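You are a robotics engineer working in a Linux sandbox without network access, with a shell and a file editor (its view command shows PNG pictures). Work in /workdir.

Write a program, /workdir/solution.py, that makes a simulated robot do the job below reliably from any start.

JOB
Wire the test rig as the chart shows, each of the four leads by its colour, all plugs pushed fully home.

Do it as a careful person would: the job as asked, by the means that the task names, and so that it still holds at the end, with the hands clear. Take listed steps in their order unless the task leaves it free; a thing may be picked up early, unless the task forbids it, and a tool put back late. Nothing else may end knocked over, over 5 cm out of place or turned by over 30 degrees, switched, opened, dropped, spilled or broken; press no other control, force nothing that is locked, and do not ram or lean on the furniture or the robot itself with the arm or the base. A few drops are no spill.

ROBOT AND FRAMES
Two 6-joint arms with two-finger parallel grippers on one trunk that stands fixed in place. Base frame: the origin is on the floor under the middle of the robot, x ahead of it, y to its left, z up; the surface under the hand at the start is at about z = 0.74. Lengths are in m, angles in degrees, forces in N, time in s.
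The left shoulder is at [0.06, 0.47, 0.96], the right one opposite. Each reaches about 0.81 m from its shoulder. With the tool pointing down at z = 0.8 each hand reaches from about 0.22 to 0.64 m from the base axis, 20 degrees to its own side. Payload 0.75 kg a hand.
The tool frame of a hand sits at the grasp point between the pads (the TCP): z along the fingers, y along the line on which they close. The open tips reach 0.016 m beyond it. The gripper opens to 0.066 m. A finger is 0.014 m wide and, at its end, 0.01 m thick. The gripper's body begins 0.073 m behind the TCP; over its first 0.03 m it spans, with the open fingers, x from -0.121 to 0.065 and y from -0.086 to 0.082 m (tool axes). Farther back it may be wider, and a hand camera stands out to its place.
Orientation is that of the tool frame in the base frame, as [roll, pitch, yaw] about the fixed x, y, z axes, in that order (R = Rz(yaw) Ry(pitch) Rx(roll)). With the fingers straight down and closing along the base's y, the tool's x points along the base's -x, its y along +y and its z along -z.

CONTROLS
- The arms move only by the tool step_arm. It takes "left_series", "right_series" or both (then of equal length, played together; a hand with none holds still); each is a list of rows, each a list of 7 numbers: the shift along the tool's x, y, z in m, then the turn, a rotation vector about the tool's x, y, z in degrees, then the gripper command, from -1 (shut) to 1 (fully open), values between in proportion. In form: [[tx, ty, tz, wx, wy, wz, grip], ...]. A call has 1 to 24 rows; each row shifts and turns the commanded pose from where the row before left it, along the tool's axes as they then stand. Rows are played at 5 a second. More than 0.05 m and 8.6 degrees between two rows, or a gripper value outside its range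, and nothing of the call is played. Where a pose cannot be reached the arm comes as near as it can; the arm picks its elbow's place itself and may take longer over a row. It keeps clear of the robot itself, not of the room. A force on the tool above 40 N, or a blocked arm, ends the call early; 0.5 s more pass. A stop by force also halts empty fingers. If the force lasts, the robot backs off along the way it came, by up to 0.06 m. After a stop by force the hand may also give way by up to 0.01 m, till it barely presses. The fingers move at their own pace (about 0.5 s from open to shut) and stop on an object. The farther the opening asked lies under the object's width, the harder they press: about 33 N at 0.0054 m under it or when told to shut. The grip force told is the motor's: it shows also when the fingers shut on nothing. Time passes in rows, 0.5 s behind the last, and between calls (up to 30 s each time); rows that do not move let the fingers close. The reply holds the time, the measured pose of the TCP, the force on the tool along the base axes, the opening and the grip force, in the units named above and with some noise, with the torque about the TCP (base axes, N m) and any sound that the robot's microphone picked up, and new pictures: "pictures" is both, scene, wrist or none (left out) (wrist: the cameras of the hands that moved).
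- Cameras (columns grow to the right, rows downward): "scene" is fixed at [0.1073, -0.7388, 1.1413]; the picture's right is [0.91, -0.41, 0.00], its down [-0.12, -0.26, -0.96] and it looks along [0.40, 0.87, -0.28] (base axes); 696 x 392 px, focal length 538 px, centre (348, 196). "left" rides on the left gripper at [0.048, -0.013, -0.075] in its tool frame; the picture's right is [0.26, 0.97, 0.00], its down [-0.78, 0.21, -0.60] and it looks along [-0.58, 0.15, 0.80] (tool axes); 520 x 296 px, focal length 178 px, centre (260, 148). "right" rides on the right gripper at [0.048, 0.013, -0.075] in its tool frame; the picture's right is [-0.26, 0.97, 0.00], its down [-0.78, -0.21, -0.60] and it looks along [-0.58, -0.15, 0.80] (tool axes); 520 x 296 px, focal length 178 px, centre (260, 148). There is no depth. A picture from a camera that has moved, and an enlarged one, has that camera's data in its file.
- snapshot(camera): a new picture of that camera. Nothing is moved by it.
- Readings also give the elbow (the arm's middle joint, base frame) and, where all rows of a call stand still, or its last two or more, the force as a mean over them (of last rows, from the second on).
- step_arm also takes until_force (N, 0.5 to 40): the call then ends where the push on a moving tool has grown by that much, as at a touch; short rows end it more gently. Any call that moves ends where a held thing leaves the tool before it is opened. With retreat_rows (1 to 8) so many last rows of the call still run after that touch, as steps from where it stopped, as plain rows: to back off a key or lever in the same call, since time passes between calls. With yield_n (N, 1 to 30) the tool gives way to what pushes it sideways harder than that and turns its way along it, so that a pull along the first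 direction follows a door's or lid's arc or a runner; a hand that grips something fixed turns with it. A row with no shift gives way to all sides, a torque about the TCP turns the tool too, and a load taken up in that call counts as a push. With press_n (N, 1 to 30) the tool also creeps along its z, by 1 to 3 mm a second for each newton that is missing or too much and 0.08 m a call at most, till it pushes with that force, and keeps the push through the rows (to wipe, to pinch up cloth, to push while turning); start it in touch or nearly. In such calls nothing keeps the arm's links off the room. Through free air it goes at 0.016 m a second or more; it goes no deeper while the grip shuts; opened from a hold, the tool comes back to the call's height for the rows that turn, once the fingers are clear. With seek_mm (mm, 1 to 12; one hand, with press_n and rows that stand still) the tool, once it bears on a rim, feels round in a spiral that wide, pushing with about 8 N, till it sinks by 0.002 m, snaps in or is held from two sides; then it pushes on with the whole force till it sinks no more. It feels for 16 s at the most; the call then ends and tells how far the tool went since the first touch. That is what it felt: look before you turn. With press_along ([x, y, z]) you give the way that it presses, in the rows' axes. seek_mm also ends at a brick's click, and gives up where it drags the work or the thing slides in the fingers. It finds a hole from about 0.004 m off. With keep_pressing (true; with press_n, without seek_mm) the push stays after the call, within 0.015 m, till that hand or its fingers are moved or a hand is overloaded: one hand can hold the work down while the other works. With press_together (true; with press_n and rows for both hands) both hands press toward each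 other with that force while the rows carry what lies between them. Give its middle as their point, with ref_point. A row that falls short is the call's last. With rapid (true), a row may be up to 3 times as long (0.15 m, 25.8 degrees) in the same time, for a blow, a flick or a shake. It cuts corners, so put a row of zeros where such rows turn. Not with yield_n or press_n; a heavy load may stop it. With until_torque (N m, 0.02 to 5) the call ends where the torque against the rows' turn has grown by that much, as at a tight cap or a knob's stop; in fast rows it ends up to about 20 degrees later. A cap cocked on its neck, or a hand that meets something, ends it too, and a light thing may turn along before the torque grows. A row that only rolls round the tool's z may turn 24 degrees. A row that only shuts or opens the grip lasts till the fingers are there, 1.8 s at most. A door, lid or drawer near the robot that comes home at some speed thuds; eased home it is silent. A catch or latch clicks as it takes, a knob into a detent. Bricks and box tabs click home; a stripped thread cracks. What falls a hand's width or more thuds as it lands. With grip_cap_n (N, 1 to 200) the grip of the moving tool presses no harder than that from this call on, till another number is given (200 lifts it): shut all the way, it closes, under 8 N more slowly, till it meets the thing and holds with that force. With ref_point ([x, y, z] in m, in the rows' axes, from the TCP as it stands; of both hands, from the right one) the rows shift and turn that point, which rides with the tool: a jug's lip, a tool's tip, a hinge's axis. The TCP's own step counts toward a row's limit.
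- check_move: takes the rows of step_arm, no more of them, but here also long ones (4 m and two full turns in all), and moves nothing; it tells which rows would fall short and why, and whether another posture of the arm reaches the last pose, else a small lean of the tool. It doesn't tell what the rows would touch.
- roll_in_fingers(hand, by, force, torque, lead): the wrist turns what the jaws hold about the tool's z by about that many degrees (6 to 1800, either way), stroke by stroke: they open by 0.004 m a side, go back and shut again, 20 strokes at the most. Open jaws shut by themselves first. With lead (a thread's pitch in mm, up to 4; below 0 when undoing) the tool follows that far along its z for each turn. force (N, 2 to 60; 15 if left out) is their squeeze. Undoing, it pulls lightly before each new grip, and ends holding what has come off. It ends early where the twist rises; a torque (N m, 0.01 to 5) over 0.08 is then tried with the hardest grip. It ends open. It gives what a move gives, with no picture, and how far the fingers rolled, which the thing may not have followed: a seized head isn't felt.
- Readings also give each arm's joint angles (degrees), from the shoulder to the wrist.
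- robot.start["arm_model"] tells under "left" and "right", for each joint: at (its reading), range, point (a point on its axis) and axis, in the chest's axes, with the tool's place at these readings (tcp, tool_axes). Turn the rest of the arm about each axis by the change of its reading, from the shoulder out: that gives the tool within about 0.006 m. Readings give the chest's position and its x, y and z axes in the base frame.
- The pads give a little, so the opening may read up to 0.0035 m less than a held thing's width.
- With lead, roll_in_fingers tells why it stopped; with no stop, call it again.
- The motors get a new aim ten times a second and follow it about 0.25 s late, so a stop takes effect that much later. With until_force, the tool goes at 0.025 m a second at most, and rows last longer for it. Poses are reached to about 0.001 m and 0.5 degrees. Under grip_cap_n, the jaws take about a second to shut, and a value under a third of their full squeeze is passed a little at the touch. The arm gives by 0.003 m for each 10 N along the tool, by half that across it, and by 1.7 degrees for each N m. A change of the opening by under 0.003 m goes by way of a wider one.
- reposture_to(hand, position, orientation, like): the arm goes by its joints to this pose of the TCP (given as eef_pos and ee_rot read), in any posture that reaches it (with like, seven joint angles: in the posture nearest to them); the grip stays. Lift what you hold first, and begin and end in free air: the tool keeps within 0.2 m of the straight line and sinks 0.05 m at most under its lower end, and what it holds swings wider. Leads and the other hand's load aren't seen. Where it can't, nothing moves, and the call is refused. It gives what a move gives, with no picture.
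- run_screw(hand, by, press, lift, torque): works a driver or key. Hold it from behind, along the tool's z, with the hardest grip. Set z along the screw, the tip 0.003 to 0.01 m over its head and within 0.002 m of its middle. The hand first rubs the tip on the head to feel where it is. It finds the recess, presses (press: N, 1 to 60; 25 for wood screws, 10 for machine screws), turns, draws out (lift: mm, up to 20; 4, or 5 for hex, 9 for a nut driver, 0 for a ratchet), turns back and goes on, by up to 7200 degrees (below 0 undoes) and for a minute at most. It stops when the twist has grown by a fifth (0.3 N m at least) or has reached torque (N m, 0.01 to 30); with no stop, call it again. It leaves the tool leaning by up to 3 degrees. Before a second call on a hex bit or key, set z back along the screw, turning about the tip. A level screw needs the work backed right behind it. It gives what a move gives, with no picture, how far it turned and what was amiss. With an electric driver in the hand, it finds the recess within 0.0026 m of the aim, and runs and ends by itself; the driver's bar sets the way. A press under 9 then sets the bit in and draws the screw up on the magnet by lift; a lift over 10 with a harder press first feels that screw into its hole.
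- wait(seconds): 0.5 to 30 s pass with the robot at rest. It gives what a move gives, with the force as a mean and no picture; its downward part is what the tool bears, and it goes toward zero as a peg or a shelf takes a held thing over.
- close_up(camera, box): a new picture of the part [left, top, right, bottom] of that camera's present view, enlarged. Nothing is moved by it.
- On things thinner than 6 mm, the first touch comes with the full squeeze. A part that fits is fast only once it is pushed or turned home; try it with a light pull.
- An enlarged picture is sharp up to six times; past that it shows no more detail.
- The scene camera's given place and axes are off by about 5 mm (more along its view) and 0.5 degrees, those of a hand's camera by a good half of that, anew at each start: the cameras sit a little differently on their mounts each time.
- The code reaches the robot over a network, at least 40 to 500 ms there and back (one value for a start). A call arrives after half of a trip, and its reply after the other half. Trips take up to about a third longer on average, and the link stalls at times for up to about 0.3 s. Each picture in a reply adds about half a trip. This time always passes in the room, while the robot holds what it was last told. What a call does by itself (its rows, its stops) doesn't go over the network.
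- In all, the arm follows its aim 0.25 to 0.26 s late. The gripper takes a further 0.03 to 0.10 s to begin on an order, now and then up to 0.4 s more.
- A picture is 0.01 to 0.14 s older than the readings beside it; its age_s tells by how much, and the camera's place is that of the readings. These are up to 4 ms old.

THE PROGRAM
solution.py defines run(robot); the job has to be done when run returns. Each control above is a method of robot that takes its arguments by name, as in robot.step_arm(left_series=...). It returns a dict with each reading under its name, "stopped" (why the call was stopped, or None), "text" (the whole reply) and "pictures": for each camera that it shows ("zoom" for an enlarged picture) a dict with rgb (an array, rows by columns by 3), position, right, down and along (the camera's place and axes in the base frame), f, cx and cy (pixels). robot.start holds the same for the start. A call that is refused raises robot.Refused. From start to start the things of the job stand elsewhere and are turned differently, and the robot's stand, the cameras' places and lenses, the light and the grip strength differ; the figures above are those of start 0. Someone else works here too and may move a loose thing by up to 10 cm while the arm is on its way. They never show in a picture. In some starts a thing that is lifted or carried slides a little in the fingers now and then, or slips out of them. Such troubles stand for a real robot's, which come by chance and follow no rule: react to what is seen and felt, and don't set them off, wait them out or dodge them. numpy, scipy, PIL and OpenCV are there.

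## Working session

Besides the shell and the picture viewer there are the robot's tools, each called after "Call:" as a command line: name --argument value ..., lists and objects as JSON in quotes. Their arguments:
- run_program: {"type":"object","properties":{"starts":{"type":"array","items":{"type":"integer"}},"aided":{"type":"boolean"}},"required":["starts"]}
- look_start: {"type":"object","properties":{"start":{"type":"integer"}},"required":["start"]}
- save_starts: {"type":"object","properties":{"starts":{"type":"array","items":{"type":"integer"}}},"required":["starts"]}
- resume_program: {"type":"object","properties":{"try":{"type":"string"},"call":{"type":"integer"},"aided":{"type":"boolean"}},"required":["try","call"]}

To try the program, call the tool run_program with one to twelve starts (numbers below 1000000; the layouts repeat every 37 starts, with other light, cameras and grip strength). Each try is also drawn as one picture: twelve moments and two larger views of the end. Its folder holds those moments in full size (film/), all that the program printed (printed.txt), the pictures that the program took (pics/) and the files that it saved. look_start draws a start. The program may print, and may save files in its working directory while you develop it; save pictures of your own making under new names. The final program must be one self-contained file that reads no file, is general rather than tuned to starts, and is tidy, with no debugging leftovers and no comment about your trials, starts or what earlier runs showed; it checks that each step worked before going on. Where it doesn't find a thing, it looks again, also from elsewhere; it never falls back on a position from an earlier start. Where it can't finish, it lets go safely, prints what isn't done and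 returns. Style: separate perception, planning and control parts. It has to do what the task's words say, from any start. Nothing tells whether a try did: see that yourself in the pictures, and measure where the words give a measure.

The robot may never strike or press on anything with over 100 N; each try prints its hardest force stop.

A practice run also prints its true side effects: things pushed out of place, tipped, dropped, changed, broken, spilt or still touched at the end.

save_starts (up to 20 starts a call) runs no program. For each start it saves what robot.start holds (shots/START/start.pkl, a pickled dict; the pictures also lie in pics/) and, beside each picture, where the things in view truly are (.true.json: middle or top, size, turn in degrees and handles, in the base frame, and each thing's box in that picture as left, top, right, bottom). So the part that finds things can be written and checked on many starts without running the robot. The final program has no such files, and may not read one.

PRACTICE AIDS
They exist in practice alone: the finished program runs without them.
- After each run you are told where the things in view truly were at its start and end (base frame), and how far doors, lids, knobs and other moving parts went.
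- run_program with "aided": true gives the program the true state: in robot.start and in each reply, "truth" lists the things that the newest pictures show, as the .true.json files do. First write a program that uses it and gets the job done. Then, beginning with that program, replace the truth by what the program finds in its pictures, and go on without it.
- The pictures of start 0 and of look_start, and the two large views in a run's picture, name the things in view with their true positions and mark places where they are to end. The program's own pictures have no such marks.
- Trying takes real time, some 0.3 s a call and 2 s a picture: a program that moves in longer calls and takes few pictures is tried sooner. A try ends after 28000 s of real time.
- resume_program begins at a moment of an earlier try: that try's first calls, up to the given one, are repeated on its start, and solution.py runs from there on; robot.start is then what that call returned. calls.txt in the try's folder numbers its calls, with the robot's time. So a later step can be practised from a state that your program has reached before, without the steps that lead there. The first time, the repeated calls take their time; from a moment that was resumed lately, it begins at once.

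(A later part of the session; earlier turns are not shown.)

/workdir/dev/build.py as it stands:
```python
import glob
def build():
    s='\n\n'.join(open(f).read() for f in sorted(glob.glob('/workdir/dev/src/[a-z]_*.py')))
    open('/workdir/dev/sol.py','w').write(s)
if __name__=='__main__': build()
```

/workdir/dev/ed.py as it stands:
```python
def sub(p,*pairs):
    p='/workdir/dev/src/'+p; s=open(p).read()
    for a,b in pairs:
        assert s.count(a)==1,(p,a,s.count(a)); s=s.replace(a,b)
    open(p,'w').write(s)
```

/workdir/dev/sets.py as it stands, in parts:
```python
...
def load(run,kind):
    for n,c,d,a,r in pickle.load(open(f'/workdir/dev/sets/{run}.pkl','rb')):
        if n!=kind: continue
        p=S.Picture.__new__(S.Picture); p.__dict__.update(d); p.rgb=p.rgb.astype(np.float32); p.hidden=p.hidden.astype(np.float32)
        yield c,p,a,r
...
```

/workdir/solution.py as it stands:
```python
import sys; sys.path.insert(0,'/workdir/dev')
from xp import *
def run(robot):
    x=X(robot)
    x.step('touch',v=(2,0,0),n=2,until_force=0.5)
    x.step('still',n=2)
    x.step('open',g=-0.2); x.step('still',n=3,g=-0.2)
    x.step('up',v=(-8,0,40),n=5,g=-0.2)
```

```bash
cd /workdir; cat dev/src/c_fit.py dev/src/d_silhouette.py dev/src/e_plugs.py
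```

```text
# ======================================================================================
# Perception: pictures, and fitting a model's edges to them
# ======================================================================================

class Picture:
    """A colour-balanced picture. Points are given in the camera's frame."""

    def __init__(self, data, gains=1.0):
        self.rgb = (np.asarray(data["rgb"], np.float32) * gains).astype(np.float32)
        self.focal, self.centre = data["f"], np.array([data["cx"], data["cy"]])
        self.given_pose = square_frame(data["position"], np.array([data["right"], data["down"], data["along"]]).T)
        self.size = np.array(self.rgb.shape[1::-1])
        self.hidden = np.zeros(self.rgb.shape[:2], np.float32)

    def project(self, points):
        return points[..., :2] / np.maximum(points[..., 2:], 1e-3) * self.focal + self.centre

    def outline(self, points):
        return cv2.convexHull(np.round(self.project(points).clip(-9999, 9999) - 0.5).astype(np.int32))

    def hide(self, solids, margin):
        """Set aside what lies behind these convex solids."""
        self.hidden[:] = 0
        for corners in solids:
            outline = self.outline(corners)
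            cv2.fillConvexPoly(self.hidden, outline, 1)
            cv2.polylines(self.hidden, [outline], True, 1, max(1, int(2 * margin * self.focal)))

    def shows(self, pixels):
        return sample(self.hidden, pixels, 1) < 0.01


def sample(image, pixels, outside=0):
    """Bilinear values of an image at pixel places of any shape."""
    places = np.asarray(pixels, np.float32).reshape(-1, 2) - 0.5
    count = len(places)
    places = np.concatenate([places, np.zeros((1024 - count % 1024, 2), np.float32)]).reshape(-1, 1024, 2)
    values = cv2.remap(image, places, None, cv2.INTER_LINEAR, borderValue=(outside,) * 4)
    return values.reshape(-1, *image.shape[2:])[:count].reshape(pixels.shape[:-1] + image.shape[2:])


def mark_pixels(picture, pose, marks):
    """Pixel, unit normal and half width in the picture of each mark of a model at `pose`."""
    pixels = picture.project(carry(pose, marks.point))
    along = unit(picture.project(carry(pose, marks.point + 1e-5 * marks.along)) - pixels)
    normal = along[:, ::-1] * (1, -1)
    scale = ((picture.project(carry(pose, marks.point + 1e-5 * marks.side)) - pixels) * normal).sum(1) / 1e-5
    return pixels, normal * np.where(scale < 0, -1, 1)[:, None], np.abs(scale) * marks.width / 2


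def find_marks(picture, pose, marks, reach):
    """Search across each mark for its edge. Returns the marks in view, their pixels, normals and weights."""
    pixels, normal, half = mark_pixels(picture, pose, marks)
    seen = picture.shows(pixels + 2 * normal) & picture.shows(pixels - 2 * normal)
    narrow_search = reach <= np.maximum(2.5, 2.2 * MM * picture.focal / carry(pose, marks.point)[:, 2])
    seen &= (marks.width == 0) | (half > 0.15) & narrow_search
    marks, pixels, normal, half = pick(marks, seen), pixels[seen], normal[seen], np.maximum(half[seen], 1)
    step = max(0.5, reach / 16)
    offsets = np.arange(-reach - step, reach + 1.5 * step, step)
    smooth = cv2.GaussianBlur(picture.rgb, (0, 0), 0.6)
    along = normal[:, None, ::-1] * (1, -1)

    def colour(shift):
        places = pixels[:, None] + (offsets + shift)[..., None] * normal[:, None]
        return sum(sample(smooth, places + k * along, np.nan) for k in (-1, 0, 1)) / 3

    def rise(shift):
        change = colour(shift + 1) - colour(shift - 1)
        return np.where(marks.tint.any(1)[:, None], (change * marks.tint[:, None]).sum(-1), np.abs(change).mean(-1))

    up, down = rise(-half[:, None]), -rise(half[:, None])
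    response = np.where(marks.width[:, None] > 0, up + down - 0.6 * np.abs(up - down), rise(0))
    response = np.nan_to_num(response) * picture.shows(pixels[:, None] + offsets[:, None] * normal[:, None])
    inner = response[:, 1:-1]
    peaks = np.where((inner >= response[:, :-2]) & (inner > response[:, 2:]), inner.clip(0), 0)
    best = (np.sqrt(peaks) * (1 - 0.5 * (offsets[1:-1] / reach) ** 2)).argmax(1)
    rows = np.arange(len(best))
    before, top, after = (response[rows, best + k] for k in range(3))
    offset = offsets[best + 1] + step * np.clip(0.5 * (before - after) / (before - 2 * top + after - 1e-6), -1, 1)
    return marks, pixels + offset[:, None] * normal, normal, np.clip((peaks[rows, best] - 4) / 12, 0, 1)


Fit = namedtuple("Fit", "pose share count covariance")


def fit_pose(pictures, model, pivot, guess, doubt, reaches, start=None):
    """Pose of a model in the camera's frame, from pictures that were taken in one place.

    The model may differ from `guess` by shifts and turns in the frame `pivot`; `doubt` is
    their spread or covariance. `model(picture, pose)` gives its marks, `reaches` the search
    widths as angles.
    """
    base = inverse(pivot) @ guess
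    change = np.eye(4) if start is None else inverse(pivot) @ start @ inverse(base)
    prior = np.linalg.inv(doubt if doubt.ndim == 2 else np.diag(doubt ** 2))
    for reach in reaches:
        found = []
        for picture in pictures:
            pose, pixels = pivot @ change @ base, max(2.0, reach * picture.focal)
            found.append((picture, pixels, *find_marks(picture, pose, model(picture, pose), pixels)))
        for _ in range(4):
            matrix, vector = prior.copy(), -prior @ gap(change, np.eye(4))
            matched = count = 0
            for picture, pixels, marks, target, normal, weight in found:
                local = carry(change @ base, marks.point)
                points = carry(pivot, local)
                miss = ((target - picture.project(points)) * normal).sum(1)
                slope = np.c_[normal, -(normal * points[:, :2]).sum(1) / points[:, 2]]
                slope = slope * picture.focal / points[:, 2:] @ pivot[:3, :3]
                rows = np.c_[slope, np.cross(local - change[:3, 3], slope)]
                noise = 0.8 + picture.focal / 500
                trust = weight / (1 + (miss / (0.3 * pixels)) ** 2) ** 2 / max(noise, 0.5 * pixels) ** 2
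                matrix += rows.T * trust @ rows
                vector += rows.T * trust @ miss
                matched += ((np.abs(miss) < 0.8 * noise) & (weight > 0.2)).sum()
                count += len(miss)
            change = moved(change, np.linalg.solve(matrix, vector))
    pose = pivot @ change @ base
    return Fit(square_frame(pose[:3, 3], pose[:3, :3]), matched / max(count, 1), matched, np.linalg.inv(matrix))


def edge_scores(picture, poses, marks, blur):
    """How well the step edges among the marks agree with the picture, for each of many poses."""
    marks = pick(marks, marks.width == 0)
    smooth = cv2.GaussianBlur(picture.rgb, (0, 0), blur)
    normal = mark_pixels(picture, poses[len(poses) // 2], marks)[1] * 1.5 * blur
    scores = []
    for chunk in np.array_split(poses, 1 + len(poses) // 400):
        pixels = picture.project(marks.point @ chunk[:, :3, :3].transpose(0, 2, 1) + chunk[:, None, :3, 3])
        inner, outer = ((sample(smooth, pixels + sign * normal, np.nan) * marks.tint).sum(-1) for sign in (-1, 1))
        contrast = np.nan_to_num((outer - inner) / (np.abs(outer) + np.abs(inner) + 30)).clip(-0.35, 0.35)
        scores.append((contrast * picture.shows(pixels)).mean(1) / 0.35)
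    return np.concatenate(scores)


def find_rig(picture):
    """The rig's pose in the base frame from the scene camera, or None."""
    camera = inverse(picture.given_pose)
    places = grid(np.arange(0.36, 0.68, 0.005), np.arange(-0.2, 0.42, 0.008), np.arange(-8, 9, 4) * DEG)
    poses = np.array([camera @ flat(x, y, BENCH_Z, yaw) for x, y, yaw in places])
    guess = poses[edge_scores(picture, poses, pick(RIG_MARKS, slice(0, None, 3)), 2.0).argmax()]
    fit = fit_pose([picture], lambda *_: RIG_MARKS, guess, guess, spread((15, 15, 6), (0.5, 0.5, 4)),
                   (0.012, 0.008, 0.005, 0.003))
    rig = picture.given_pose @ fit.pose
    return flat(rig[0, 3], rig[1, 3], BENCH_Z, heading(rig)) if fit.share > 0.3 else None
def silhouette_marks(picture, pose, corners, tint, covers=(), pitch=0.7):
    """Marks along the outline of a convex solid, where none of the solids in `covers` lies."""
    def hull(solid):
        pixels = picture.project(carry(pose, solid)).astype(np.float32)
        order = cv2.convexHull(pixels, returnPoints=False)[:, 0]
        return solid[order], pixels[order]

    eye, ring, sides = inverse(pose)[:3, 3], hull(corners)[0], []
    for start, end in zip(ring, np.roll(ring, -1, 0)):
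        side = unit(np.cross(unit(end - start), start - eye))
        side *= np.sign(side @ (start - corners.mean(0)))
        if np.linalg.norm(end - start) > MM:
            sides.append(edge(start / MM, end / MM, side, tint, pitch=pitch))
    marks = joined(sides)
    for solid in covers:
        marks = pick(marks, ~inside(hull(solid)[1], picture.project(carry(pose, marks.point + 0.3 * MM * marks.side))))
    return marks


def inside(polygon, points):
    """Which points lie in a convex polygon."""
    sides, offsets = np.roll(polygon, -1, 0) - polygon, points[:, None] - polygon
    cross = sides[:, 0] * offsets[..., 1] - sides[:, 1] * offsets[..., 0]
    return (cross >= 0).all(1) | (cross <= 0).all(1)


def fit_mount(picture, mount, opening):
    """The camera's place on the gripper, from the outline of the fingertips."""
    solids = finger_solids(opening)

    def model(picture, pose):
        marks = joined([silhouette_marks(picture, pose, solid, BRIGHT, pitch=1.0) for solid in solids[:2]])
        return pick(marks, marks.point[:, 2] > -15 * MM)

    guess = inverse(mount)
    poses = np.array([guess @ frame(shift) for shift in grid(*[np.arange(-9, 9.1, 1.5) * MM] * 3)])
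    start = poses[edge_scores(picture, poses, model(picture, guess), 0.008 * picture.focal).argmax()]
    return fit_pose([picture], model, guess, guess, spread(5, 0.2), (0.025, 0.015, 0.008, 0.004), start)


def plug_model(kind, tint, with_pin=False):
    """The outline of a plug's body and sleeve, and of a banana plug's pin if that is asked for."""
    body, nose, sleeve = PLUG_SOLIDS[kind]

    def model(picture, pose):
        tail = silhouette_marks(picture, pose, sleeve, tint, [body])
        covers = [sleeve, nose] if tint == TINTS["white"] and not with_pin else [sleeve]
        parts = [silhouette_marks(picture, pose, body, tint, covers), pick(tail, np.abs(tail.along[:, 0]) > 0.9)]
        if with_pin and kind == "banana":
            parts.append(silhouette_marks(picture, pose, nose, METAL, [body], pitch=0.4))
        return joined(parts)

    return model


def middle_of(kind):
    return frame((-SHAPES[kind].length / 2 * MM, 0, 0))


def fit_held(picture, guess, kind, colour, search):
    """A plug between the fingers, near the pose `guess` in the camera's frame; it may have slid far if `search`."""
    middle, start = middle_of(kind), None
    if search:
        steps = grid(np.arange(-10, 10.1, 1) * MM, [0], np.arange(-5, 5.1, 0.5) * MM, [0], np.arange(-30, 31, 3) * DEG, [0])
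        poses = np.array([guess @ middle @ nudge(step) @ inverse(middle) for step in steps])
        start = poses[edge_scores(picture, poses, plug_model(kind, TINTS[colour], True)(picture, guess), 2.0).argmax()]
    model = plug_model(kind, ANY if colour == "black" else TINTS[colour], True)
    return fit_pose([picture], model, guess @ middle, guess, spread((4, 0.5, 2.5), (1, 8, 1)),
                    (0.025, 0.015, 0.01, 0.005), start)


def fit_seated(picture, camera, name):
    """How far the plug in a socket stands out from home; None if the socket holds no plug of its lead."""
    kind, home = SOCKETS[name].kind, inverse(camera) @ socket_pose(name)
    outline = plug_model(kind, TINTS[COLOUR_OF[name]])

    def against_mat(picture, pose):
        marks = outline(picture, pose)
        rays = carry(camera @ pose, marks.point) - camera[:3, 3]
        return pick(marks, camera[0, 3] - rays[:, 0] / rays[:, 2] * camera[2, 3] < -1.5 * MM)

    model = against_mat if COLOUR_OF[name] == "black" else outline
    if len(model(picture, home).point) < 10:
        return None
    poses = np.array([home @ flat(-out * MM, 0, 0, yaw * DEG)
                      for out, yaw in grid(np.arange(0, SHAPES[kind].nose, 0.5), np.arange(-8, 9, 2))])
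    guess = poses[edge_scores(picture, poses, model(picture, home), 1.5).argmax()]
    fit = fit_pose([picture], model, guess, guess, spread((3, 0.7, 0.3), (1, 1, 2)), (0.012, 0.008, 0.004))
    return -(camera @ fit.pose)[0, 3] if fit.share > 0.6 else None
# ======================================================================================
# Perception: loose plugs on the mat
# ======================================================================================

# `room` is the free width of mat to the left and right of the place where a plug is gripped.
Plug = namedtuple("Plug", "colour kind pose score room", defaults=(1.0, (0.02, 0.02)))


def ramp(values, low, high):
    return np.clip((values - low) / (high - low), 0, 1)


def bench_places(picture, camera, height):
    """Where each pixel's ray meets the level plane at this height, and how far away that is."""
    columns, rows = np.meshgrid(*(np.arange(n) + 0.5 for n in picture.size))
    rays = np.dstack([(np.dstack([columns, rows]) - picture.centre) / picture.focal, np.ones_like(rows)])
    rays = rays @ camera[:3, :3].T
    depth = (camera[2, 3] - height) / np.maximum(-rays[..., 2], 1e-3)
    return camera[:3, 3] + rays * depth[..., None], depth


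def mat_colour(picture, camera):
    """The mat's colour where it shows in front of the devices, or None."""
    places = bench_places(picture, camera, 0)[0]
    x, y = places[..., 0], places[..., 1]
    chosen = (picture.hidden == 0) & (x > -0.25) & (x < -0.01) & (y > -0.33) & (y < 0.28)
    return np.median(picture.rgb[chosen], 0) if chosen.mean() > 0.05 else None


def colour_maps(picture):
    """How much of each lead's colour, and of the mat's, each pixel shows; NaN where the bench is hidden."""
    rgb = cv2.GaussianBlur(picture.rgb, (0, 0), 0.7) / MAT.astype(np.float32)
    green = rgb[..., 1]
    plain = (np.abs(rgb / (green[..., None] + 0.02) - 1).max(-1) < 0.1) & (green > 0.4) & (picture.hidden == 0)
    sums = cv2.resize(np.dstack([rgb, np.ones_like(green)]) * plain[..., None], None, fx=0.125, fy=0.125,
                      interpolation=cv2.INTER_AREA)
    sums = cv2.resize(cv2.GaussianBlur(sums, (0, 0), picture.focal / 150), green.shape[::-1]) + 0.01
    red, green, blue = np.moveaxis(rgb / (sums[..., :3] / sums[..., 3:]), -1, 0)
    warm, grey = red - green, np.minimum(red, blue) - green
    yellow = (green - blue) / np.maximum(warm, 0.1)
    maps = {"red": ramp(warm, 0.2, 0.7) * ramp(yellow, 0.3, 0.15) * ramp(green, 1.1, 0.9),
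            "orange": ramp(warm, 0.15, 0.55) * ramp(yellow, 0.15, 0.3),
            "white": ramp(grey, 0.03, 0.11) * ramp(green, 0.7, 0.95),
            "black": ramp(green - 3 * np.clip(grey, 0, 0.04), 0.62, 0.38) * ramp(warm, 0.35, 0.2),
            "mat": plain}
    return {colour: np.where(picture.hidden > 0, np.nan, values).astype(np.float32) for colour, values in maps.items()}


def plug_pattern(kind):
    """Points in and beside a plug, and their weights: above zero where its colour belongs."""
    length, width, _, _, nose, _, _ = SHAPES[kind]
    along, half = np.linspace(-length + 2, -2.5, 6), width / 2
    groups = [(grid(along, [1.3 - half, half - 1.3]), 0.3), (grid(-length - np.arange(3, 18, 3), [0]), 0.15),
              (grid(along, [-half - 1.7, half + 1.7]), -0.3), (grid(-length - np.array([2.5, 6]), [-5, 5]), -0.1),
              (grid([2], [1 - half, half - 1]), -0.07), (grid([nose - 1, nose + 4], [0]), -0.08)]
    return (np.concatenate([points for points, _ in groups]) * MM,
            np.concatenate([np.full(len(points), weight / len(points)) for points, weight in groups]))


def plug_scores(picture, values, kind, poses):
    """How well a plug at each of these poses in the camera's frame explains a colour map, from -1 to 1."""
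    points, weights = plug_pattern(kind)
    rise = np.where(weights < 0, 0.35 * SHAPES[kind].height * MM, 0)
    seen = [sample(values, picture.project(np.c_[points, sign * rise] @ poses[:, :3, :3].transpose(0, 2, 1)
                                           + poses[:, None, :3, 3]), np.nan) for sign in (-1, 1)]
    return np.nan_to_num(2 * np.fmin(*seen) - 1) @ weights


def thick_spots(picture, values, camera):
    """Places on the bench where a colour lies thicker than a cable, the thickest first."""
    xs, ys = np.arange(-0.4, 0.07, 0.0015), np.arange(-0.5, 0.45, 0.0015)
    places = grid(xs, ys, [4 * MM])
    local = carry(inverse(camera), places)
    steep = np.linalg.norm(local, axis=1) < 2.6 * camera[2, 3]
    top = (np.nan_to_num(sample(values, picture.project(local))) * steep).reshape(len(xs), len(ys))
    thick = cv2.GaussianBlur(top, (0, 0), 2.0)
    thick = np.where(thick > 0.6, thick - cv2.GaussianBlur(top, (0, 0), 9.0), 0)
    spots = []
    while len(spots) < 12 and thick.max() > 0.25:
        row, column = np.unravel_index(thick.argmax(), thick.shape)
        spots.append(np.array([xs[row], ys[column]]))
        cv2.circle(thick, (int(column), int(row)), 12, 0, -1)
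    return spots


def fit_loose(picture, values, camera, colour, kind, spot):
    """The best plug of this kind round a spot."""
    shape, to_camera, middle = SHAPES[kind], inverse(camera), middle_of(kind)
    poses = np.array([to_camera @ flat(*spot, shape.height / 2 * MM, yaw) for yaw in np.arange(0, 360, 10) * DEG])
    shifts = np.array([frame(shift) for shift in grid(np.arange(-12, 13, 2) * MM, np.arange(-4.5, 5, 1.5) * MM, [0])])
    poses = (poses[:, None] @ shifts @ inverse(middle)).reshape(-1, 4, 4)
    scores = plug_scores(picture, values, kind, poses)
    pose, share = poses[scores.argmax()], 0
    if scores.max() > 0.4:
        reach, model = MM / pose[2, 3], plug_model(kind, TINTS[colour])
        poses = np.array([pose @ frame(shift) for shift in grid(np.arange(-9, 4.1, 0.75) * MM, [-MM, 0, MM], [0])])
        pose = poses[edge_scores(picture, poses, model(picture, pose), max(1, 0.6 * reach * picture.focal)).argmax()]
        pose, share, _, _ = fit_pose([picture], model, pose @ middle, pose, spread((2, 2, 0.5), (2, 1, 5)),
                                     (2.5 * reach, 1.5 * reach, reach))
    return Plug(colour, kind, camera @ pose, 0.7 * plug_scores(picture, values, kind, pose[None])[0] + 0.3 * share)


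def on_mat(picture, maps, camera, plug):
    angles = np.arange(0, 360, 10) * DEG
    ring = np.c_[32 * np.cos(angles) - 12, 20 * np.sin(angles), 0 * angles] * MM
    seen = sample(maps["mat"], picture.project(carry(inverse(camera) @ plug.pose, ring)), np.nan)
    return np.nansum(seen) > 0.55 * np.isfinite(seen).sum()


def room_beside(picture, maps, camera, plug):
    """How far the mat is free of leads on either side of the place where a plug is gripped."""
    pose, half = inverse(camera) @ plug.pose, SHAPES[plug.kind].width / 2 * MM
    along, widths = np.arange(-23, -7, 1.5) * MM, np.arange(0, 0.021, 0.001)
    body = picture.outline(carry(pose, PLUG_SOLIDS[plug.kind][0] * (1, 1.3, 1.3)))[:, 0]
    room = []
    for side in (1, -1):
        pixels = picture.project(carry(pose, grid(along, side * (half + widths), [0])))
        own = inside(body, pixels)
        taken = np.max([np.nan_to_num(sample(maps[colour], pixels)) * ~(own & (colour in (plug.colour, "black")))
                        for colour in CHART], 0)
        blocked = (taken > 0.7).reshape(len(along), -1).sum(0) >= 2
        room.append(widths[blocked.argmax()] if blocked.any() else widths[-1])
    return tuple(room)


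def find_plugs(picture, camera, colours, near=None):
    """The loose plugs of these colours, with their poses in the rig's frame: those on the mat, or `near` a plug."""
    def plausible(plug):
        if near:
            return plug.score > 0.55 and np.linalg.norm(spine(plug) - spine(near), axis=1).max() < 0.02
        return plug.score > 0.9 or plug.score > 0.62 and on_mat(picture, maps, camera, plug)

    plugs, maps = [], colour_maps(picture)
    for colour in colours:
        kinds = {SOCKETS[name].kind for name in CHART[colour]}
        found = [fit_loose(picture, maps[colour], camera, colour, kind, spot)
                 for spot in thick_spots(picture, maps[colour], camera) for kind in sorted(kinds)]
        kept = []
        for plug in sorted(found, key=lambda plug: -plug.score):
            if plausible(plug) and all(apart(plug, other) > 0.008 for other in kept):
                kept.append(plug._replace(room=room_beside(picture, maps, camera, plug)))
        plugs += kept[:2]
    return plugs


def in_view(picture, camera, plug):
    points = np.c_[plug_pattern(plug.kind)[0], np.zeros(len(plug_pattern(plug.kind)[1]))]
    return picture.shows(picture.project(carry(inverse(camera) @ plug.pose, points))).mean() > 0.9


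def spine(plug, tail=0.0):
    """Points along a plug's axis from back to front, with so much of its cable taken as straight."""
    return carry(plug.pose, grid(np.linspace(-SHAPES[plug.kind].length * MM - tail, 0, 12), [0], [0]))


def apart(plug, other, tail=0.0):
    """The least distance from a plug's axis to that of another and its tail."""
    return np.linalg.norm(spine(plug)[:, None] - spine(other, tail), axis=-1).min()


def alike(plug, other):
    return plug[:2] == other[:2] and np.linalg.norm(spine(plug) - spine(other), axis=1).max() < 0.012
```

```bash
cd /workdir; cat dev/src/k_kinematics.py dev/tracer.py dev/t11.py dev/kit.py dev/mk.py dev/ov.py dev/lay.py
```

```text
# ======================================================================================
# Planning: what an arm can reach, and where it truly is
# ======================================================================================

MOVING_JOINTS = [0, 1, 3, 4, 5, 6]
FINGERS_DOWN = np.diag([-1.0, 1.0, -1.0])


def tool_axes(yaw, lean):
    """Fingers down, leaning forward by `lean` along the heading `yaw`."""
    return turn((0, 0, yaw)) @ turn((0, -lean, 0)) @ FINGERS_DOWN


def angle_about(axis, start, end):
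    start, end = start - axis * (start @ axis), end - axis * (end @ axis)
    return np.arctan2(axis @ np.cross(start, end), start @ end)


class Kinematics:
    def __init__(self, start, side):
        model, chest = start["arm_model"][side], np.array([0, 0, start["chest position"][2]])
        self.rest, self.limits = (np.array(model[key])[MOVING_JOINTS] * DEG for key in ("at", "range"))
        self.points = np.array(model["point"])[MOVING_JOINTS] + chest
        self.axes = unit(np.array(model["axis"])[MOVING_JOINTS])
        self.tool = square_frame(model["tcp"] + chest, np.array(model["tool_axes"]).T)

    def chain(self, joints):
        """The tool's pose and Jacobian at these joint angles."""
        pose, axes, points = np.eye(4), [], []
        for axis, point, angle in zip(self.axes, self.points, joints - self.rest):
            axes.append(pose[:3, :3] @ axis)
            points.append(carry(pose, point))
            rotation = turn(axis * angle)
            pose = pose @ frame(point - rotation @ point, rotation)
        pose = pose @ self.tool
        return pose, np.c_[np.cross(axes, pose[:3, 3] - points), axes].T

    def joints(self, pose):
        """Joint angles for a tool pose, elbow up and wrist unflipped; None beyond the arm's length."""
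        shoulder, elbow, wrist = self.points[[1, 2, 4]]
        axes, change = self.axes, np.zeros(6)
        reach = carry(pose @ inverse(self.tool), wrist) - shoulder
        upper, fore = elbow - shoulder, wrist - elbow
        bend = (reach @ reach - upper @ upper - fore @ fore) / (2 * np.linalg.norm(upper) * np.linalg.norm(fore))
        if abs(bend) > 1:
            return None
        change[0] = angle_about(axes[0], wrist - shoulder, reach)
        change[2] = np.arccos(bend) - angle_about(axes[2], upper, fore)
        swing, fold = turn(axes[0] * change[0]), turn(axes[2] * change[2])
        change[1] = angle_about(axes[1], upper + fold @ fore, swing.T @ reach)
        left = (swing @ turn(axes[1] * change[1]) @ fold).T @ pose[:3, :3] @ self.tool[:3, :3].T
        pointing = self.tool[:3, 2]
        change[3] = angle_about(axes[3], pointing, left @ pointing)
        change[4] = np.arccos(np.clip(left @ pointing @ unit(fore), -1, 1)) - np.arccos(pointing @ unit(fore))
        left = (turn(axes[3] * change[3]) @ turn(axes[4] * change[4])).T @ left
        change[5] = angle_about(axes[5], axes[4], left @ axes[4])
        return wrap(self.rest + change)

    def margin(self, pose):
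        """How far a pose is from joint limits, a straight elbow and a straight or flipped wrist, as an angle."""
        joints = self.joints(pose)
        if joints is None:
            return -1.0
        return min((joints - self.limits[:, 0]).min(), (self.limits[:, 1] - joints).min(),
                   joints[2] - 12 * DEG, joints[4] - 12 * DEG, 115 * DEG - abs(joints[3]))


class Calibration:
    """Kalman estimate of where the tool truly is in the rig's frame, given its reading.

    States: six joint offsets, the error of the rig's place and heading, and a six-vector
    for what is left, which fades as the tool travels.
    """
    LEFTOVER = spread(1.5, 0.7) ** 2

    def __init__(self, kinematics):
        self.kinematics, self.rig = kinematics, frame((0, 0, BENCH_Z))
        self.state, self.last = np.zeros(16), None
        self.covariance = np.diag(np.r_[np.array([0.8, 1, 1, 2.2, 2.2, 2.2]) * DEG, 10 * MM, 10 * MM, 3 * MM,
                                        0.7 * DEG, np.sqrt(self.LEFTOVER)] ** 2)

    def memory(self, reading):
        if self.last is None:
            return 0.0
        return 0.9 * np.exp(-np.linalg.norm(gap(reading, self.last) / spread(200, 40)))

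    def effect(self, reading):
        joints = self.kinematics.joints(reading)
        jacobian = self.kinematics.chain(self.kinematics.rest if joints is None else joints)[1]
        about_rig = np.r_[np.cross((0, 0, 1), reading[:3, 3] - self.rig[:3, 3]), 0, 0, 1]
        return np.c_[jacobian, np.eye(6)[:, :3], about_rig, np.eye(6)]

    def forecast(self, reading):
        kept = np.r_[np.ones(10), np.full(6, self.memory(reading))]
        fresh = np.diag(np.r_[np.zeros(10), self.LEFTOVER] * (1 - kept ** 2))
        return self.state * kept, self.covariance * np.outer(kept, kept) + fresh

    def true_pose(self, reading):
        return inverse(self.rig) @ moved(reading, self.effect(reading) @ self.forecast(reading)[0])

    def uncertainty(self, reading):
        effect = self.effect(reading)
        return effect @ self.forecast(reading)[1] @ effect.T

    def reading_for(self, pose):
        reading = self.rig @ pose
        for _ in range(3):
            reading = moved(reading, gap(self.rig @ pose, self.rig @ self.true_pose(reading)))
        return reading

    def update(self, reading, pose, remaining):
        """Take in a pose that was fitted with `uncertainty` as its prior; `remaining` is the fit's covariance."""
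        effect, before = self.effect(reading), self.uncertainty(reading)
        state, covariance = self.forecast(reading)
        gain = covariance @ effect.T @ np.linalg.inv(before)
        self.state = state + gain @ (gap(self.rig @ pose, reading) - effect @ state)
        self.covariance, self.last = covariance - gain @ (before - remaining) @ gain.T, reading
"""dev wrapper: runs sol.run with a trace file and overlays"""
import sys,os; sys.path.insert(0,'/workdir/dev')
import numpy as np, cv2, kit
np.set_printoptions(precision=1,suppress=True,linewidth=220)
U=np.r_[[1e3]*3,[57.3]*3]
def install(S,robot,pics=True):
    F=open('trace.txt','w'); os.makedirs('ov',exist_ok=True)
    def T(*a): print(f'c{robot.n}',*a,file=F,flush=True)
    def P(M): return f'({M[0,3]*1e3:.1f},{M[1,3]*1e3:.1f},{M[2,3]*1e3:.1f} y{S.heading(M)*57.3:.0f} p{-np.arcsin(M[2,0])*57.3:.1f} r{np.arctan2(M[2,1],M[2,2])*57.3:.0f})'
    def fmt(x):
        if isinstance(x,S.Plug): return f'{x.colour[0]}{x.kind[0]}{P(x.pose)} s{x.score:.2f} room{x.room[0]*1e3:.0f}/{x.room[1]*1e3:.0f}'
        if isinstance(x,S.Fit): return f'fit{P(x.pose)} {x.share:.2f} {x.count}'
        if isinstance(x,S.Hand): return x.side
        if isinstance(x,S.Grasp): return f'grasp {x.hand.side} lean{np.arcsin(x.grip[0,2])*57.3:.0f} back{-x.grip[0,3]*1e3:.0f} ease{x.ease*57.3:.0f}'
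        if isinstance(x,np.ndarray): return P(x) if x.shape==(4,4) else str(x*1e3) if x.size<7 else '.'
        if isinstance(x,dict): return str({k:None if v is None else round(float(v)*1e3,1) for k,v in x.items()})
        if isinstance(x,(list,tuple)): return '['+', '.join(map(fmt,x))+']'
        if isinstance(x,(float,np.floating)): return f'{x:.4f}'
        if isinstance(x,(str,int,bool,np.bool_,type(None))): return str(x)
        return '.'
    def wrap(o,n,pre=False,args=True):
        if not hasattr(o,n): return
        f=getattr(o,n)
        def g(*a,**k):
            if pre: T('>',n,*map(fmt,a))
            try: r=f(*a,**k)
            except S.Trouble as t: T('!!',n,t); raise
            if not pre or r is not None: T('=',n,*(map(fmt,a) if args and not pre else []),'->',fmt(r))
            return r
        setattr(o,n,g)
    for n in 'look_down pick insert glide push_home draw_back let_go lay_down lower'.split(): wrap(S.Hand,n,True)
    for n in 'reseat inspect'.split(): wrap(S.Job,n,True)
    for n in 'look_closer plan'.split(): wrap(S.Job,n,args=False)
    for n in 'held_pose gaps loose_plugs'.split(): wrap(S.Eye,n,args=False)
    for n in 'choose_move plan_relay'.split(): wrap(S,n,args=False)
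    hands={}; cnt=[0]
    hi=S.Hand.__init__
    def init(s,*a): hi(s,*a); hands[s.side]=s; T('mount',s.side,s.eye.mount_known,s.eye.mount[:3,3]*1e3)
    S.Hand.__init__=init
    pl=S.Arm.play
    def play(s,aims,*a,**k):
        try: return pl(s,aims,*a,**k)
        finally: after(s,aims,k)
    def after(s,aims,k):
        h=hands[s.side]
        w='tip'+P(s.pose@h.held.pose@S.tip_of(h.held.kind)) if h.held else 'tcp'+P(s.pose@S.frame(rotation=S.FINGERS_DOWN))
        extra={k:str(v)[:90] for k,v in s.reply.items() if not k.startswith(('left','right','chest','t','pictures','stops')) and v}
        T('  ',s.side[0],len(aims),w,'lead',(s.aim-s.reading)[:3,3]*1e3,'F',np.array(s.reply[s.side+'_contact_force']),f'o{s.opening*1e3:.1f} q{s.joints[3]*57.3:.0f}/{s.joints[4]*57.3:.0f}',extra or '',f"P{k['press_n']}" if 'press_n' in k else '')
    S.Arm.play=play
    def save(p,items,tag):
        if not pics: return
        a=(255*(p.rgb.clip(0,255)/255)**.8).astype(np.uint8)[:,:,::-1].copy()
        for pose,pts,col in items:
            for u in p.project(S.carry(pose,pts)):
                if np.abs(u).max()<5000: cv2.circle(a,tuple(np.round((u-.5)*8).astype(int).tolist()),4,col,-1,cv2.LINE_AA,3)
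        a=np.ascontiguousarray(a[::-1,::-1]); cv2.putText(a,f'c{robot.n} {tag}',(4,16),0,.55,(255,0,255),1,cv2.LINE_AA)
        cnt[0]+=1; cv2.imwrite(f'ov/{robot.n:04d}_{cnt[0]:03d}{tag.split()[0]}.jpg',a,[1,92])
    fp=S.fit_pose
    def fit_pose(ps,model,*a,**k):
        f=fp(ps,model,*a,**k); who=sys._getframe(1).f_code.co_name
        if who=='locate': T('   loc',f'{f.share:.2f}',f.count,S.gap(S.inverse(f.pose),S.inverse(a[1]))*U)
        if who in('fit_held','fit_seated'): T('   '+who,f'{f.share:.2f}',f.count)
        if who in('locate','fit_held','fit_seated'): save(ps[0],[(f.pose,model(ps[0],f.pose).point[::2],(255,0,255) if who!='locate' else (0,0,255))],f'{who} {f.share:.2f}')
        return f
    S.fit_pose=fit_pose
    fi=S.find_plugs
    def find_plugs(p,C,*a):
        r=fi(p,C,*a); g=S.inverse(C)
        save(p,[(g@q.pose,S.joined([S.silhouette_marks(p,g@q.pose,s,S.ANY,pitch=2) for s in S.PLUG_SOLIDS[q.kind][:2]]).point,(255,0,0)) for q in r],'find '+' '.join(f'{q.colour[0]}{q.kind[0]}{q.score:.2f}' for q in r)); return r
    S.find_plugs=find_plugs
    return T
def traced(S,robot):
    robot=kit.Log(robot); install(S,robot); S.run(robot)
import build; build.build()
from lay import *
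from collections import Counter
import time
class H: pass
for s in range(37):
    rig,P=layout(s); st=pickle.load(open(f'/workdir/shots/{s}/start.pkl','rb'))
    class R: start=st
    hands=[]
    for side in S.HANDS:
        h=H(); h.side=side; h.parked=False; h.arm=S.Arm(R,side); h.arm.calibration.rig=rig; hands.append(h)
    wanted=list(S.SOCKETS); plugged=[]; cleared=[]; out=[]; t=time.time(); fails=Counter()
    for _ in range(14):
        m=S.choose_move(P,wanted,plugged,fails,cleared)
        if not m: break
        p,n,aside=m; P=[q for q in P if q is not p]; cleared+=[n]*aside
        g=None if aside else S.plan_connection(hands,p,n,plugged); nm=n.split(' ',1)[1].replace(' ','').replace('SUPPLY','S')
        if g: wanted.remove(n); plugged.append(n); out.append(f"{nm}:{g.hand.side[0]}{np.arcsin(g.grip[0,2])*57.3:.0f}{'*' if g.grip[0,3]<-.02 else ''}"); continue
        r=S.plan_relay(hands,p,n,P,plugged)
        if r: P.append(p._replace(pose=r[1])); out.append(f"[{nm} {'aside' if aside else 'relay'} {r[1][0,3]*1e3:.0f},{r[1][1,3]*1e3:.0f}]")
        else: out.append(f'!!{nm}')
    print(s,*out,f'{time.time()-t:.1f}s')
import numpy as np, pickle, os, time, cv2
from scipy.spatial.transform import Rotation as Rot
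np.set_printoptions(precision=4,suppress=True,linewidth=170)
def rv(v): return Rot.from_rotvec(v).as_matrix()
def logR(R): return Rot.from_matrix(R).as_rotvec()
def T(R,p):
    M=np.eye(4); M[:3,:3]=R; M[:3,3]=p; return M
def inv(M): return T(M[:3,:3].T,-M[:3,:3].T@M[:3,3])
def pose(r,h): return T(Rot.from_euler('xyz',r[h+'_ee_rot'],degrees=True).as_matrix(),r[h+'_eef_pos'])
DOWN=np.diag([-1.,1,-1])
def ori(yaw,pitch,roll=0):
    return Rot.from_euler('z',yaw,degrees=True).as_matrix()@Rot.from_euler('x',roll,degrees=True).as_matrix()@Rot.from_euler('y',-pitch,degrees=True).as_matrix()@DOWN
def campose(p): return T(np.array([p['right'],p['down'],p['along']]).T,p['position'])
class Log:
    def __init__(s,robot):
        s.r=robot; s.start=robot.start; s.Refused=robot.Refused; s.f=open('log.pkl','wb'); s.n=0
        s._w('start',{},robot.start)
    def _w(s,n,k,r):
        r=dict(r); r['pictures']={c:{**p,'rgb':None,'png':cv2.imencode('.png',np.ascontiguousarray(p['rgb']))[1].tobytes()} for c,p in (r.get('pictures') or {}).items()}
        pickle.dump((n,k,r),s.f); s.f.flush()
    def __getattr__(s,n):
        def f(**k):
            r=getattr(s.r,n)(**k); s.n+=1; s._w(n,k,r); return r
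        return f
def readlog(d):
    out=[]
    with open(d+'/log.pkl','rb') as f:
        while True:
            try: n,k,r=pickle.load(f)
            except EOFError: break
            for p in r['pictures'].values(): p['rgb']=cv2.imdecode(np.frombuffer(p.pop('png'),np.uint8),1)
            out.append((n,k,r))
    return out
class Kin:
    def __init__(s,start,h):
        m=start['arm_model'][h]; i=[0,1,3,4,5,6]
        s.at=np.radians(np.array(m['at'])[i]); s.rng=np.radians(np.array(m['range'])[i])
        s.pt=np.array(m['point'])[i]+[0,0,0.96]; s.ax=np.array(m['axis'])[i]; s.ax/=np.linalg.norm(s.ax,axis=1)[:,None]
        s.T0=T(Rot.from_matrix(np.array(m['tool_axes']).T).as_matrix(),np.array(m['tcp'])+[0,0,0.96])
    def fk(s,q):
        M=np.eye(4); ax=[];pt=[]
        for j in range(6):
            ax.append(M[:3,:3]@s.ax[j]); pt.append(M[:3,:3]@s.pt[j]+M[:3,3])
            R=rv(s.ax[j]*(q[j]-s.at[j])); M=M@T(R,s.pt[j]-R@s.pt[j])
        M=M@s.T0; ax=np.array(ax); pt=np.array(pt)
        return M,np.vstack([np.cross(ax,M[:3,3]-pt).T,ax.T])
    def ik(s,M,q):
        q=np.array(q,float)
        for _ in range(40):
            F,J=s.fk(q); e=np.r_[M[:3,3]-F[:3,3],logR(M[:3,:3]@F[:3,:3].T)]
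            if np.abs(e).max()<1e-6: break
            d=np.linalg.solve(J.T@J+1e-5*np.eye(6),J.T@e); q+=d/max(1,np.abs(d).max()/0.3)
        return q,np.abs(e).max()
def joints(r,h): return np.radians(np.array(r[h+'_joint angles'])[[0,1,3,4,5,6]])
class Bot:
    def __init__(s,robot):
        s.r=Log(robot); s.last=robot.start; s.cmd={h:pose(robot.start,h) for h in('left','right')}; s.g={'left':1,'right':1}
    def rows(s,h,M,step=0.025,ang=6,g=None):
        M0=s.cmd[h]; g=s.g[h] if g is None else g
        w=logR(M0[:3,:3].T@M[:3,:3]); d=M[:3,3]-M0[:3,3]
        n=int(max(np.linalg.norm(d)/step,np.degrees(np.linalg.norm(w))/ang))+1
        rows=[];Rc=M0[:3,:3]
        for i in range(n):
            rows.append([float(x) for x in (*(Rc.T@d/n),*np.degrees(w/n),g)]); Rc=Rc@rv(w/n)
        return rows
    def go(s,h,M,g=None,hold=1,step=0.025,ang=6,**k):
        if g is not None: s.g[h]=g
        rows=s.rows(h,M,step,ang)+[[0,0,0,0,0,0,s.g[h]]]*hold
        k.setdefault('pictures','none')
        for i in range(0,len(rows),24):
            kk=dict(k)
            if i+24<len(rows): kk['pictures']='none'
            r=s.r.step_arm(**{h+'_series':rows[i:i+24]},**kk)
            if r['stopped']: print('STOP',r['stopped']); break
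        s.cmd[h]=M.copy(); s.last=r; return r
    def err(s,h,M):
        P=pose(s.last,h); return np.r_[(M[:3,3]-P[:3,3])*1000,np.degrees(logR(M[:3,:3]@P[:3,:3].T))]
    def zoom(s,cam,c,k):
        W,H=(696,392) if cam=='scene' else (520,296)
        w,h=W/k/2,H/k/2; x=min(max(c[0],w),W-w); y=min(max(c[1],h),H-h)
        return s.r.close_up(camera=cam,box=[round(x-w),round(y-h),round(x+w),round(y+h)])['pictures']['zoom']
def proj(p,X,C=None):
    C=campose(p) if C is None else C
    Y=(np.asarray(X)-C[:3,3])@C[:3,:3]; return Y[...,:2]/Y[...,2:]*p['f']+[p['cx'],p['cy']]
def angle_about(ax,a,b):
    a=a-ax*(a@ax); b=b-ax*(b@ax); return np.arctan2(ax@np.cross(a,b),a@b)
def aik(k,M):
    S=k.pt[1]; E0=k.pt[2]; W0=k.pt[4]; ax=k.ax
    W=M[:3,3]+M[:3,:3]@(k.T0[:3,:3].T@(W0-k.T0[:3,3]))
    l1=np.linalg.norm(E0-S); l2=np.linalg.norm(W0-E0); d=np.zeros(6)
    c=((W-S)@(W-S)-l1*l1-l2*l2)/(2*l1*l2)
    if abs(c)>1: return None
    d[0]=angle_about(ax[0],W0-S,W-S); R=rv(ax[0]*d[0])
    d[2]=np.arccos(c)-angle_about(ax[2],E0-S,W0-E0)
    d[1]=angle_about(ax[1],E0-S+rv(ax[2]*d[2])@(W0-E0),R.T@(W-S))
    R=(R@rv(ax[1]*d[1])@rv(ax[2]*d[2])).T@M[:3,:3]@k.T0[:3,:3].T
    z0=k.T0[:3,2]; z=R@z0; f=(W0-E0)/l2
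    d[3]=angle_about(ax[3],z0,z); d[4]=np.arccos(z@f)-np.arccos(z0@f)
    R=(rv(ax[3]*d[3])@rv(ax[4]*d[4])).T@R
    d[5]=angle_about(ax[5],ax[4],R@ax[4])
    return (k.at+d+np.pi)%(2*np.pi)-np.pi
class Replay:
    """serves the first n calls from an earlier log, then the live robot"""
    def __init__(s,robot,run,n,quiet=False):
        import glob
        s.log=readlog(glob.glob(f'/workdir/runs/{run}*')[0]); s.r=robot; s.start=s.log[0][2]; s.i=0; s.N=n; s.Refused=getattr(robot,'Refused',RuntimeError); s.quiet=quiet
    def __getattr__(s,n):
        def f(**k):
            s.i+=1
            if s.i>s.N:
                if s.r is None: raise SystemExit
                return getattr(s.r,n)(**k)
            ln,lk,r=s.log[s.i]
            same=ln==n and set(lk)==set(k) and all(np.shape(lk[a])==np.shape(k[a]) and (np.allclose(lk[a],k[a],atol=2e-4) if not isinstance(k[a],str) else lk[a]==k[a]) for a in k)
            if not same and not s.quiet: print('REPLAY differs',s.i,ln,n); s.quiet=True
            return r
        return f
"""build solution.py: the program itself, plus (unless 'final') a tracing wrapper"""
import sys; sys.path.insert(0,'/workdir/dev'); import build; build.build()
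s=open('/workdir/dev/sol.py').read()
if 'final' not in sys.argv:
    s+='''

import sys as _sys; _sys.path.insert(0,'/workdir/dev')
import tracer as _t
class _S:
    def __getattr__(s,n): return _G[n] if n in _G else object.__getattribute__(s,n)
    def __setattr__(s,n,v): _G[n]=v
_G=run.__globals__; _run=run
def run(robot):
    robot=_t.kit.Log(robot); _t.install(_S(),robot); _run(robot)
'''
open('/workdir/solution.py','w').write(s)
"""ov.py RUNGLOB first last [tag] [cols]"""
import sys,glob,cv2; sys.path.insert(0,'/workdir/dev'); from grid import grid
d=glob.glob(f'/workdir/runs/{sys.argv[1]}')[0]; a,b=int(sys.argv[2]),int(sys.argv[3]); tag=sys.argv[4] if len(sys.argv)>4 else ''
fs=[f for f in sorted(glob.glob(d+'/ov/*.jpg')) if a<=int(f.split('/')[-1][:4])<=b and any(t in f.split('/')[-1] for t in tag.split(','))]
print(len(fs)); grid([cv2.resize(cv2.imread(f),(520,296)) for f in fs[:24]],int(sys.argv[5]) if len(sys.argv)>5 else 4,'/workdir/view/g.png')
import sys,json,pickle,glob; sys.path.insert(0,'/workdir/dev')
import numpy as np, sol as S
rigs=pickle.load(open('/workdir/dev/rigs.pkl','rb'))
def layout(s):
    rig=rigs[s]; things={}
    for f in glob.glob(f'/workdir/shots/{s}/pics/*.true.json'):
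        for t in json.load(open(f))['things']:
            if t['name'].endswith('plug'): things[(t['name'],tuple(t['centre']))]=t
    out=[]
    for t in things.values():
        c,k,_=t['name'].split(); yaw=S.wrap(2*np.radians(t['yaw']+90))/2; sh=S.SHAPES[k]
        mid=S.carry(S.inverse(rig),t['centre']); off=(sh.length+S.SLEEVE-sh.nose)/2*1e-3
        out.append(S.Plug(c,k,S.laid(mid[0]+off*np.cos(yaw),mid[1]+off*np.sin(yaw),yaw,k)))
    return rig,sorted(out,key=lambda p:-p.pose[1,3])
if __name__=='__main__':
    for s in range(37):
        rig,P=layout(s)
        print(s,f'{rig[0,3]:.2f},{rig[1,3]:.2f}',' '.join(f"{p.colour[0]}{p.kind[0] if p.kind!='banana' else ''}({g[0]*1e3:.0f},{g[1]*1e3:.0f},{S.heading(p.pose)*57.3:.0f})" for p in P for g in [S.carry(p.pose,(-.016,0,0))]))
```

```bash
cd /workdir/dev; python - <<'E'
from ed import sub
sub('/workdir/dev/t11.py',("st=pickle.load(open(f'/workdir/shots/{s}/start.pkl','rb'))","st=ST"),("class H: pass","class H: pass\nimport kit; ST=pickle.load(open('/workdir/runs/018_start2/log.pkl','rb'))[2]"))
E
cat ed.py; time python t11.py
```

```text
def sub(p,*pairs):
    p='/workdir/dev/src/'+p; s=open(p).read()
    for a,b in pairs:
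        assert s.count(a)==1,(p,a,s.count(a)); s=s.replace(a,b)
    open(p,'w').write(s)Traceback (most recent call last):
  File "<stdin>", line 2, in <module>
  File "/workdir/dev/ed.py", line 2, in sub
    p='/workdir/dev/src/'+p; s=open(p).read()
                               ~~~~^^^
FileNotFoundError: [Errno 2] No such file or directory: '/workdir/dev/src//workdir/dev/t11.py'
Traceback (most recent call last):
  File "/workdir/dev/t11.py", line 11, in <module>
    h=H(); h.side=side; h.parked=False; h.arm=S.Arm(R,side); h.arm.calibration.rig=rig; hands.append(h)
                                              ~~~~~^^^^^^^^
  File "/workdir/dev/sol.py", line 974, in __init__
    self.kinematics = Kinematics(robot.start, side)
                      ~~~~~~~~~~^^^^^^^^^^^^^^^^^^^
  File "/workdir/dev/sol.py", line 675, in __init__
    model, chest = start["arm_model"][side], np.array([0, 0, start["chest position"][2]])
                   ~~~~~^^^^^^^^^^^^^
KeyError: 'arm_model'

real	0m0.632s
user	0m0.623s
sys	0m0.076s
```

```bash
cd /workdir/dev; python - <<'E'
from ed import sub
sub('../t11.py',("st=pickle.load(open(f'/workdir/shots/{s}/start.pkl','rb'))","st=ST"),("class H: pass","class H: pass\nimport kit,cv2; ST=pickle.load(open('/workdir/runs/018_start2/log.pkl','rb'))[2]\nfor p in ST['pictures'].values(): p['rgb']=cv2.imdecode(np.frombuffer(p['png'],np.uint8),1)"))
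E
time python t11.py
```

```text
0 PORT:r25 OUT:r25 IN:r25 JIG-:l25 S+:l20 JIG+:l25 SUSB:l25 S-:l25 6.0s
1 PORT:r10 JIG+:l25 OUT:r10 S+:l25 JIG-:l25 S-:r40 SUSB:r25 IN:r25 5.9s
2 PORT:r10 JIG+:l20 JIG-:l25 S+:l25 S-:l20 SUSB:l25 IN:r25 OUT:r15 5.4s
3 PORT:r25 IN:l25 OUT:r40 S-:l15 SUSB:l25 JIG-:l10 S+:l10 JIG+:l10 4.3s
4 PORT:r25 S+:l15 JIG+:l15 JIG-:l25 SUSB:l25 S-:l25 IN:r25 OUT:r25 4.3s
5 PORT:r25 JIG+:l10 JIG-:l10 S-:l10 SUSB:l25 IN:l25 OUT:l25 S+:l20 4.1s
6 PORT:r25 JIG+:l10 S+:l15 JIG-:l25 S-:l25 SUSB:l25 IN:l35 OUT:r25 4.4s
7 PORT:r25 S-:l20 SUSB:l25 JIG-:l15 S+:l10 JIG+:l10 IN:r40 OUT:l40 4.2s
8 PORT:r25 S-:l25 SUSB:r25 IN:r25 OUT:r25 JIG-:l25 S+:l10 JIG+:l10 5.7s
9 S+:l25 JIG+:l25 JIG-:l25 S-:l25 SUSB:l25 IN:r25 OUT:r25 PORT:r25 4.2s
10 JIG+:l10 JIG-:l20 S-:l25 S+:l10 SUSB:l25 IN:l25 OUT:r35 PORT:r25 3.7s
11 PORT:r25 JIG+:l10 [JIG- aside -70,125] S-:l25 SUSB:l25 S+:l35 JIG-:l15 IN:r30 OUT:r25 4.3s
12 PORT:r25 JIG+:l10 SUSB:l25 IN:r25 OUT:r25 [JIG- aside -70,205] S+:l15 JIG-:l10 S-:l20 3.9s
13 JIG+:l35 IN:r25 OUT:r25 PORT:r25 S+:l25 JIG-:l10 S-:l25 SUSB:l25 3.5s
14 PORT:r25 S-:l15 SUSB:l25 IN:l25 OUT:l40 [JIG- aside -70,105] S+:l10 JIG-:l15 JIG+:l10 3.9s
15 PORT:r25 JIG-:l25 S-:l25 SUSB:r25 IN:r20 OUT:r25 S+:l15 JIG+:l15 3.7s
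16 PORT:r25 !!S+ JIG+:l20 JIG-:l20 S-:l25 SUSB:l25 IN:r25 OUT:r25 36.1s
17 SUSB:l25 IN:r25 OUT:r20 PORT:r15 JIG+:l25 JIG-:l25 S-:l25 S+:l25 2.9s
18 SUSB:r40 IN:r25 OUT:r25 PORT:r30 S-:l20 S+:l20 JIG+:l10 JIG-:l20 2.9s
19 PORT:r25 JIG-:l20 S-:l25 SUSB:l25 S+:l15 JIG+:l15 [IN relay -70,-116] OUT:l30 IN:l25 18.5s
20 PORT:r25 OUT:r25 IN:r20 S-:r35 SUSB:r25 JIG+:l20 [JIG- aside -110,85] S+:l20 JIG-:l25 4.2s
21 PORT:r30* IN:l25 [OUT relay -70,-166] OUT:l30 S-:l15 SUSB:l25 JIG-:l15 S+:l15 JIG+:l15 4.7s
22 PORT:r20 JIG+:l10 OUT:l20 [S- aside -70,4] SUSB:l25 IN:l25 [JIG- aside -70,205] S-:l25 S+:l10 JIG-:l5 5.8s
23 PORT:r25 JIG+:l5 S+:l25 JIG-:l15 S-:l25 SUSB:l25 IN:l25 OUT:l25 4.1s
24 JIG-:l25 JIG+:l20 S+:l25 S-:l25 SUSB:l25 IN:r25 OUT:r20 PORT:r20 4.9s
25 PORT:r25 IN:r25 OUT:r25 SUSB:l25 S+:l15 S-:l15 [JIG+ aside -40,195] JIG-:l15 JIG+:l15 7.1s
26 PORT:r20 SUSB:r25 S-:l25 S+:l25 JIG+:l25 JIG-:l20 OUT:r25 IN:r25 5.5s
27 PORT:r25 OUT:r40 IN:l25 SUSB:l20 S-:l20 S+:l10 JIG+:l10 JIG-:l15 4.6s
28 PORT:r25 S+:l25 JIG+:l10 JIG-:l25 S-:l25 SUSB:l25 IN:r25 OUT:r25 4.5s
29 PORT:r25 OUT:r40 IN:l35 JIG-:l25 S-:l25 SUSB:l25 S+:l10 JIG+:l15 5.3s
30 OUT:r40 PORT:r25 IN:l25 SUSB:l25 S-:l10 S+:l5 JIG+:l5 JIG-:l10 5.3s
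31 PORT:r5 IN:r15 OUT:r10 [S+ aside -70,74] JIG+:l15 [JIG- aside -70,125] S-:r25 SUSB:r20 S+:l25 JIG-:l25 8.9s
32 JIG+:l10 PORT:r25 S+:l15 JIG-:l20 S-:l25 SUSB:l25 IN:l25 [OUT relay -70,-166] OUT:l35 7.7s
33 PORT:r15 S-:l25 SUSB:l25 IN:r25 OUT:r15 JIG-:l20 S+:l25 JIG+:l25 4.5s
34 S-:l15 SUSB:l25 IN:r25 OUT:r25 PORT:r25 JIG+:l20 S+:l25 JIG-:l15 4.7s
35 IN:r25 OUT:r25 PORT:r25 SUSB:l25 S-:l25 S+:l10 JIG+:l5 JIG-:l25 4.6s
36 PORT:r15 JIG+:l15 S+:l25 JIG-:l25 S-:l25 SUSB:l25 IN:r25 OUT:r10 4.7s
real	3m43.602s
user	3m42.870s
sys	0m0.064s
```

```bash
cd /workdir/dev; python lay.py | sed -n '1p;14p;17p;22p'; ls ../shots/16/pics
```

```text
0 0.45,0.07 r(-50,233,28) r(-20,176,28) b(-99,50,32) b(-63,-4,33) ww(-128,4,-8) wn(-130,-67,-11) ow(-73,-142,-1) on(-85,-198,0)
13 0.46,0.05 r(-102,153,-9) r(-112,90,-9) b(-141,14,26) b(-113,-44,26) ww(-133,-94,10) wn(-122,-157,10) ow(-26,-268,-17) on(-45,-329,-17)
16 0.49,0.11 r(-48,209,33) r(-13,154,33) b(-51,3,-29) b(-83,-52,-29) ww(-44,-104,-16) wn(-62,-166,-16) ow(-124,-204,-22) on(-147,-263,-22)
21 0.56,0.21 r(-55,222,4) r(-50,158,4) b(-110,58,-9) b(-120,-6,-9) ww(-58,-70,-19) wn(-80,-130,-19) ow(-48,-181,26) on(-20,-238,26)
000_left.json
000_left.png
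000_left.true.json
000_right.json
000_right.png
000_right.true.json
000_scene.json
000_scene.png
000_scene.true.json
```

```bash
cd /workdir; python dev/mk.py; python -c "import solution"
```

```text
(no output)
```

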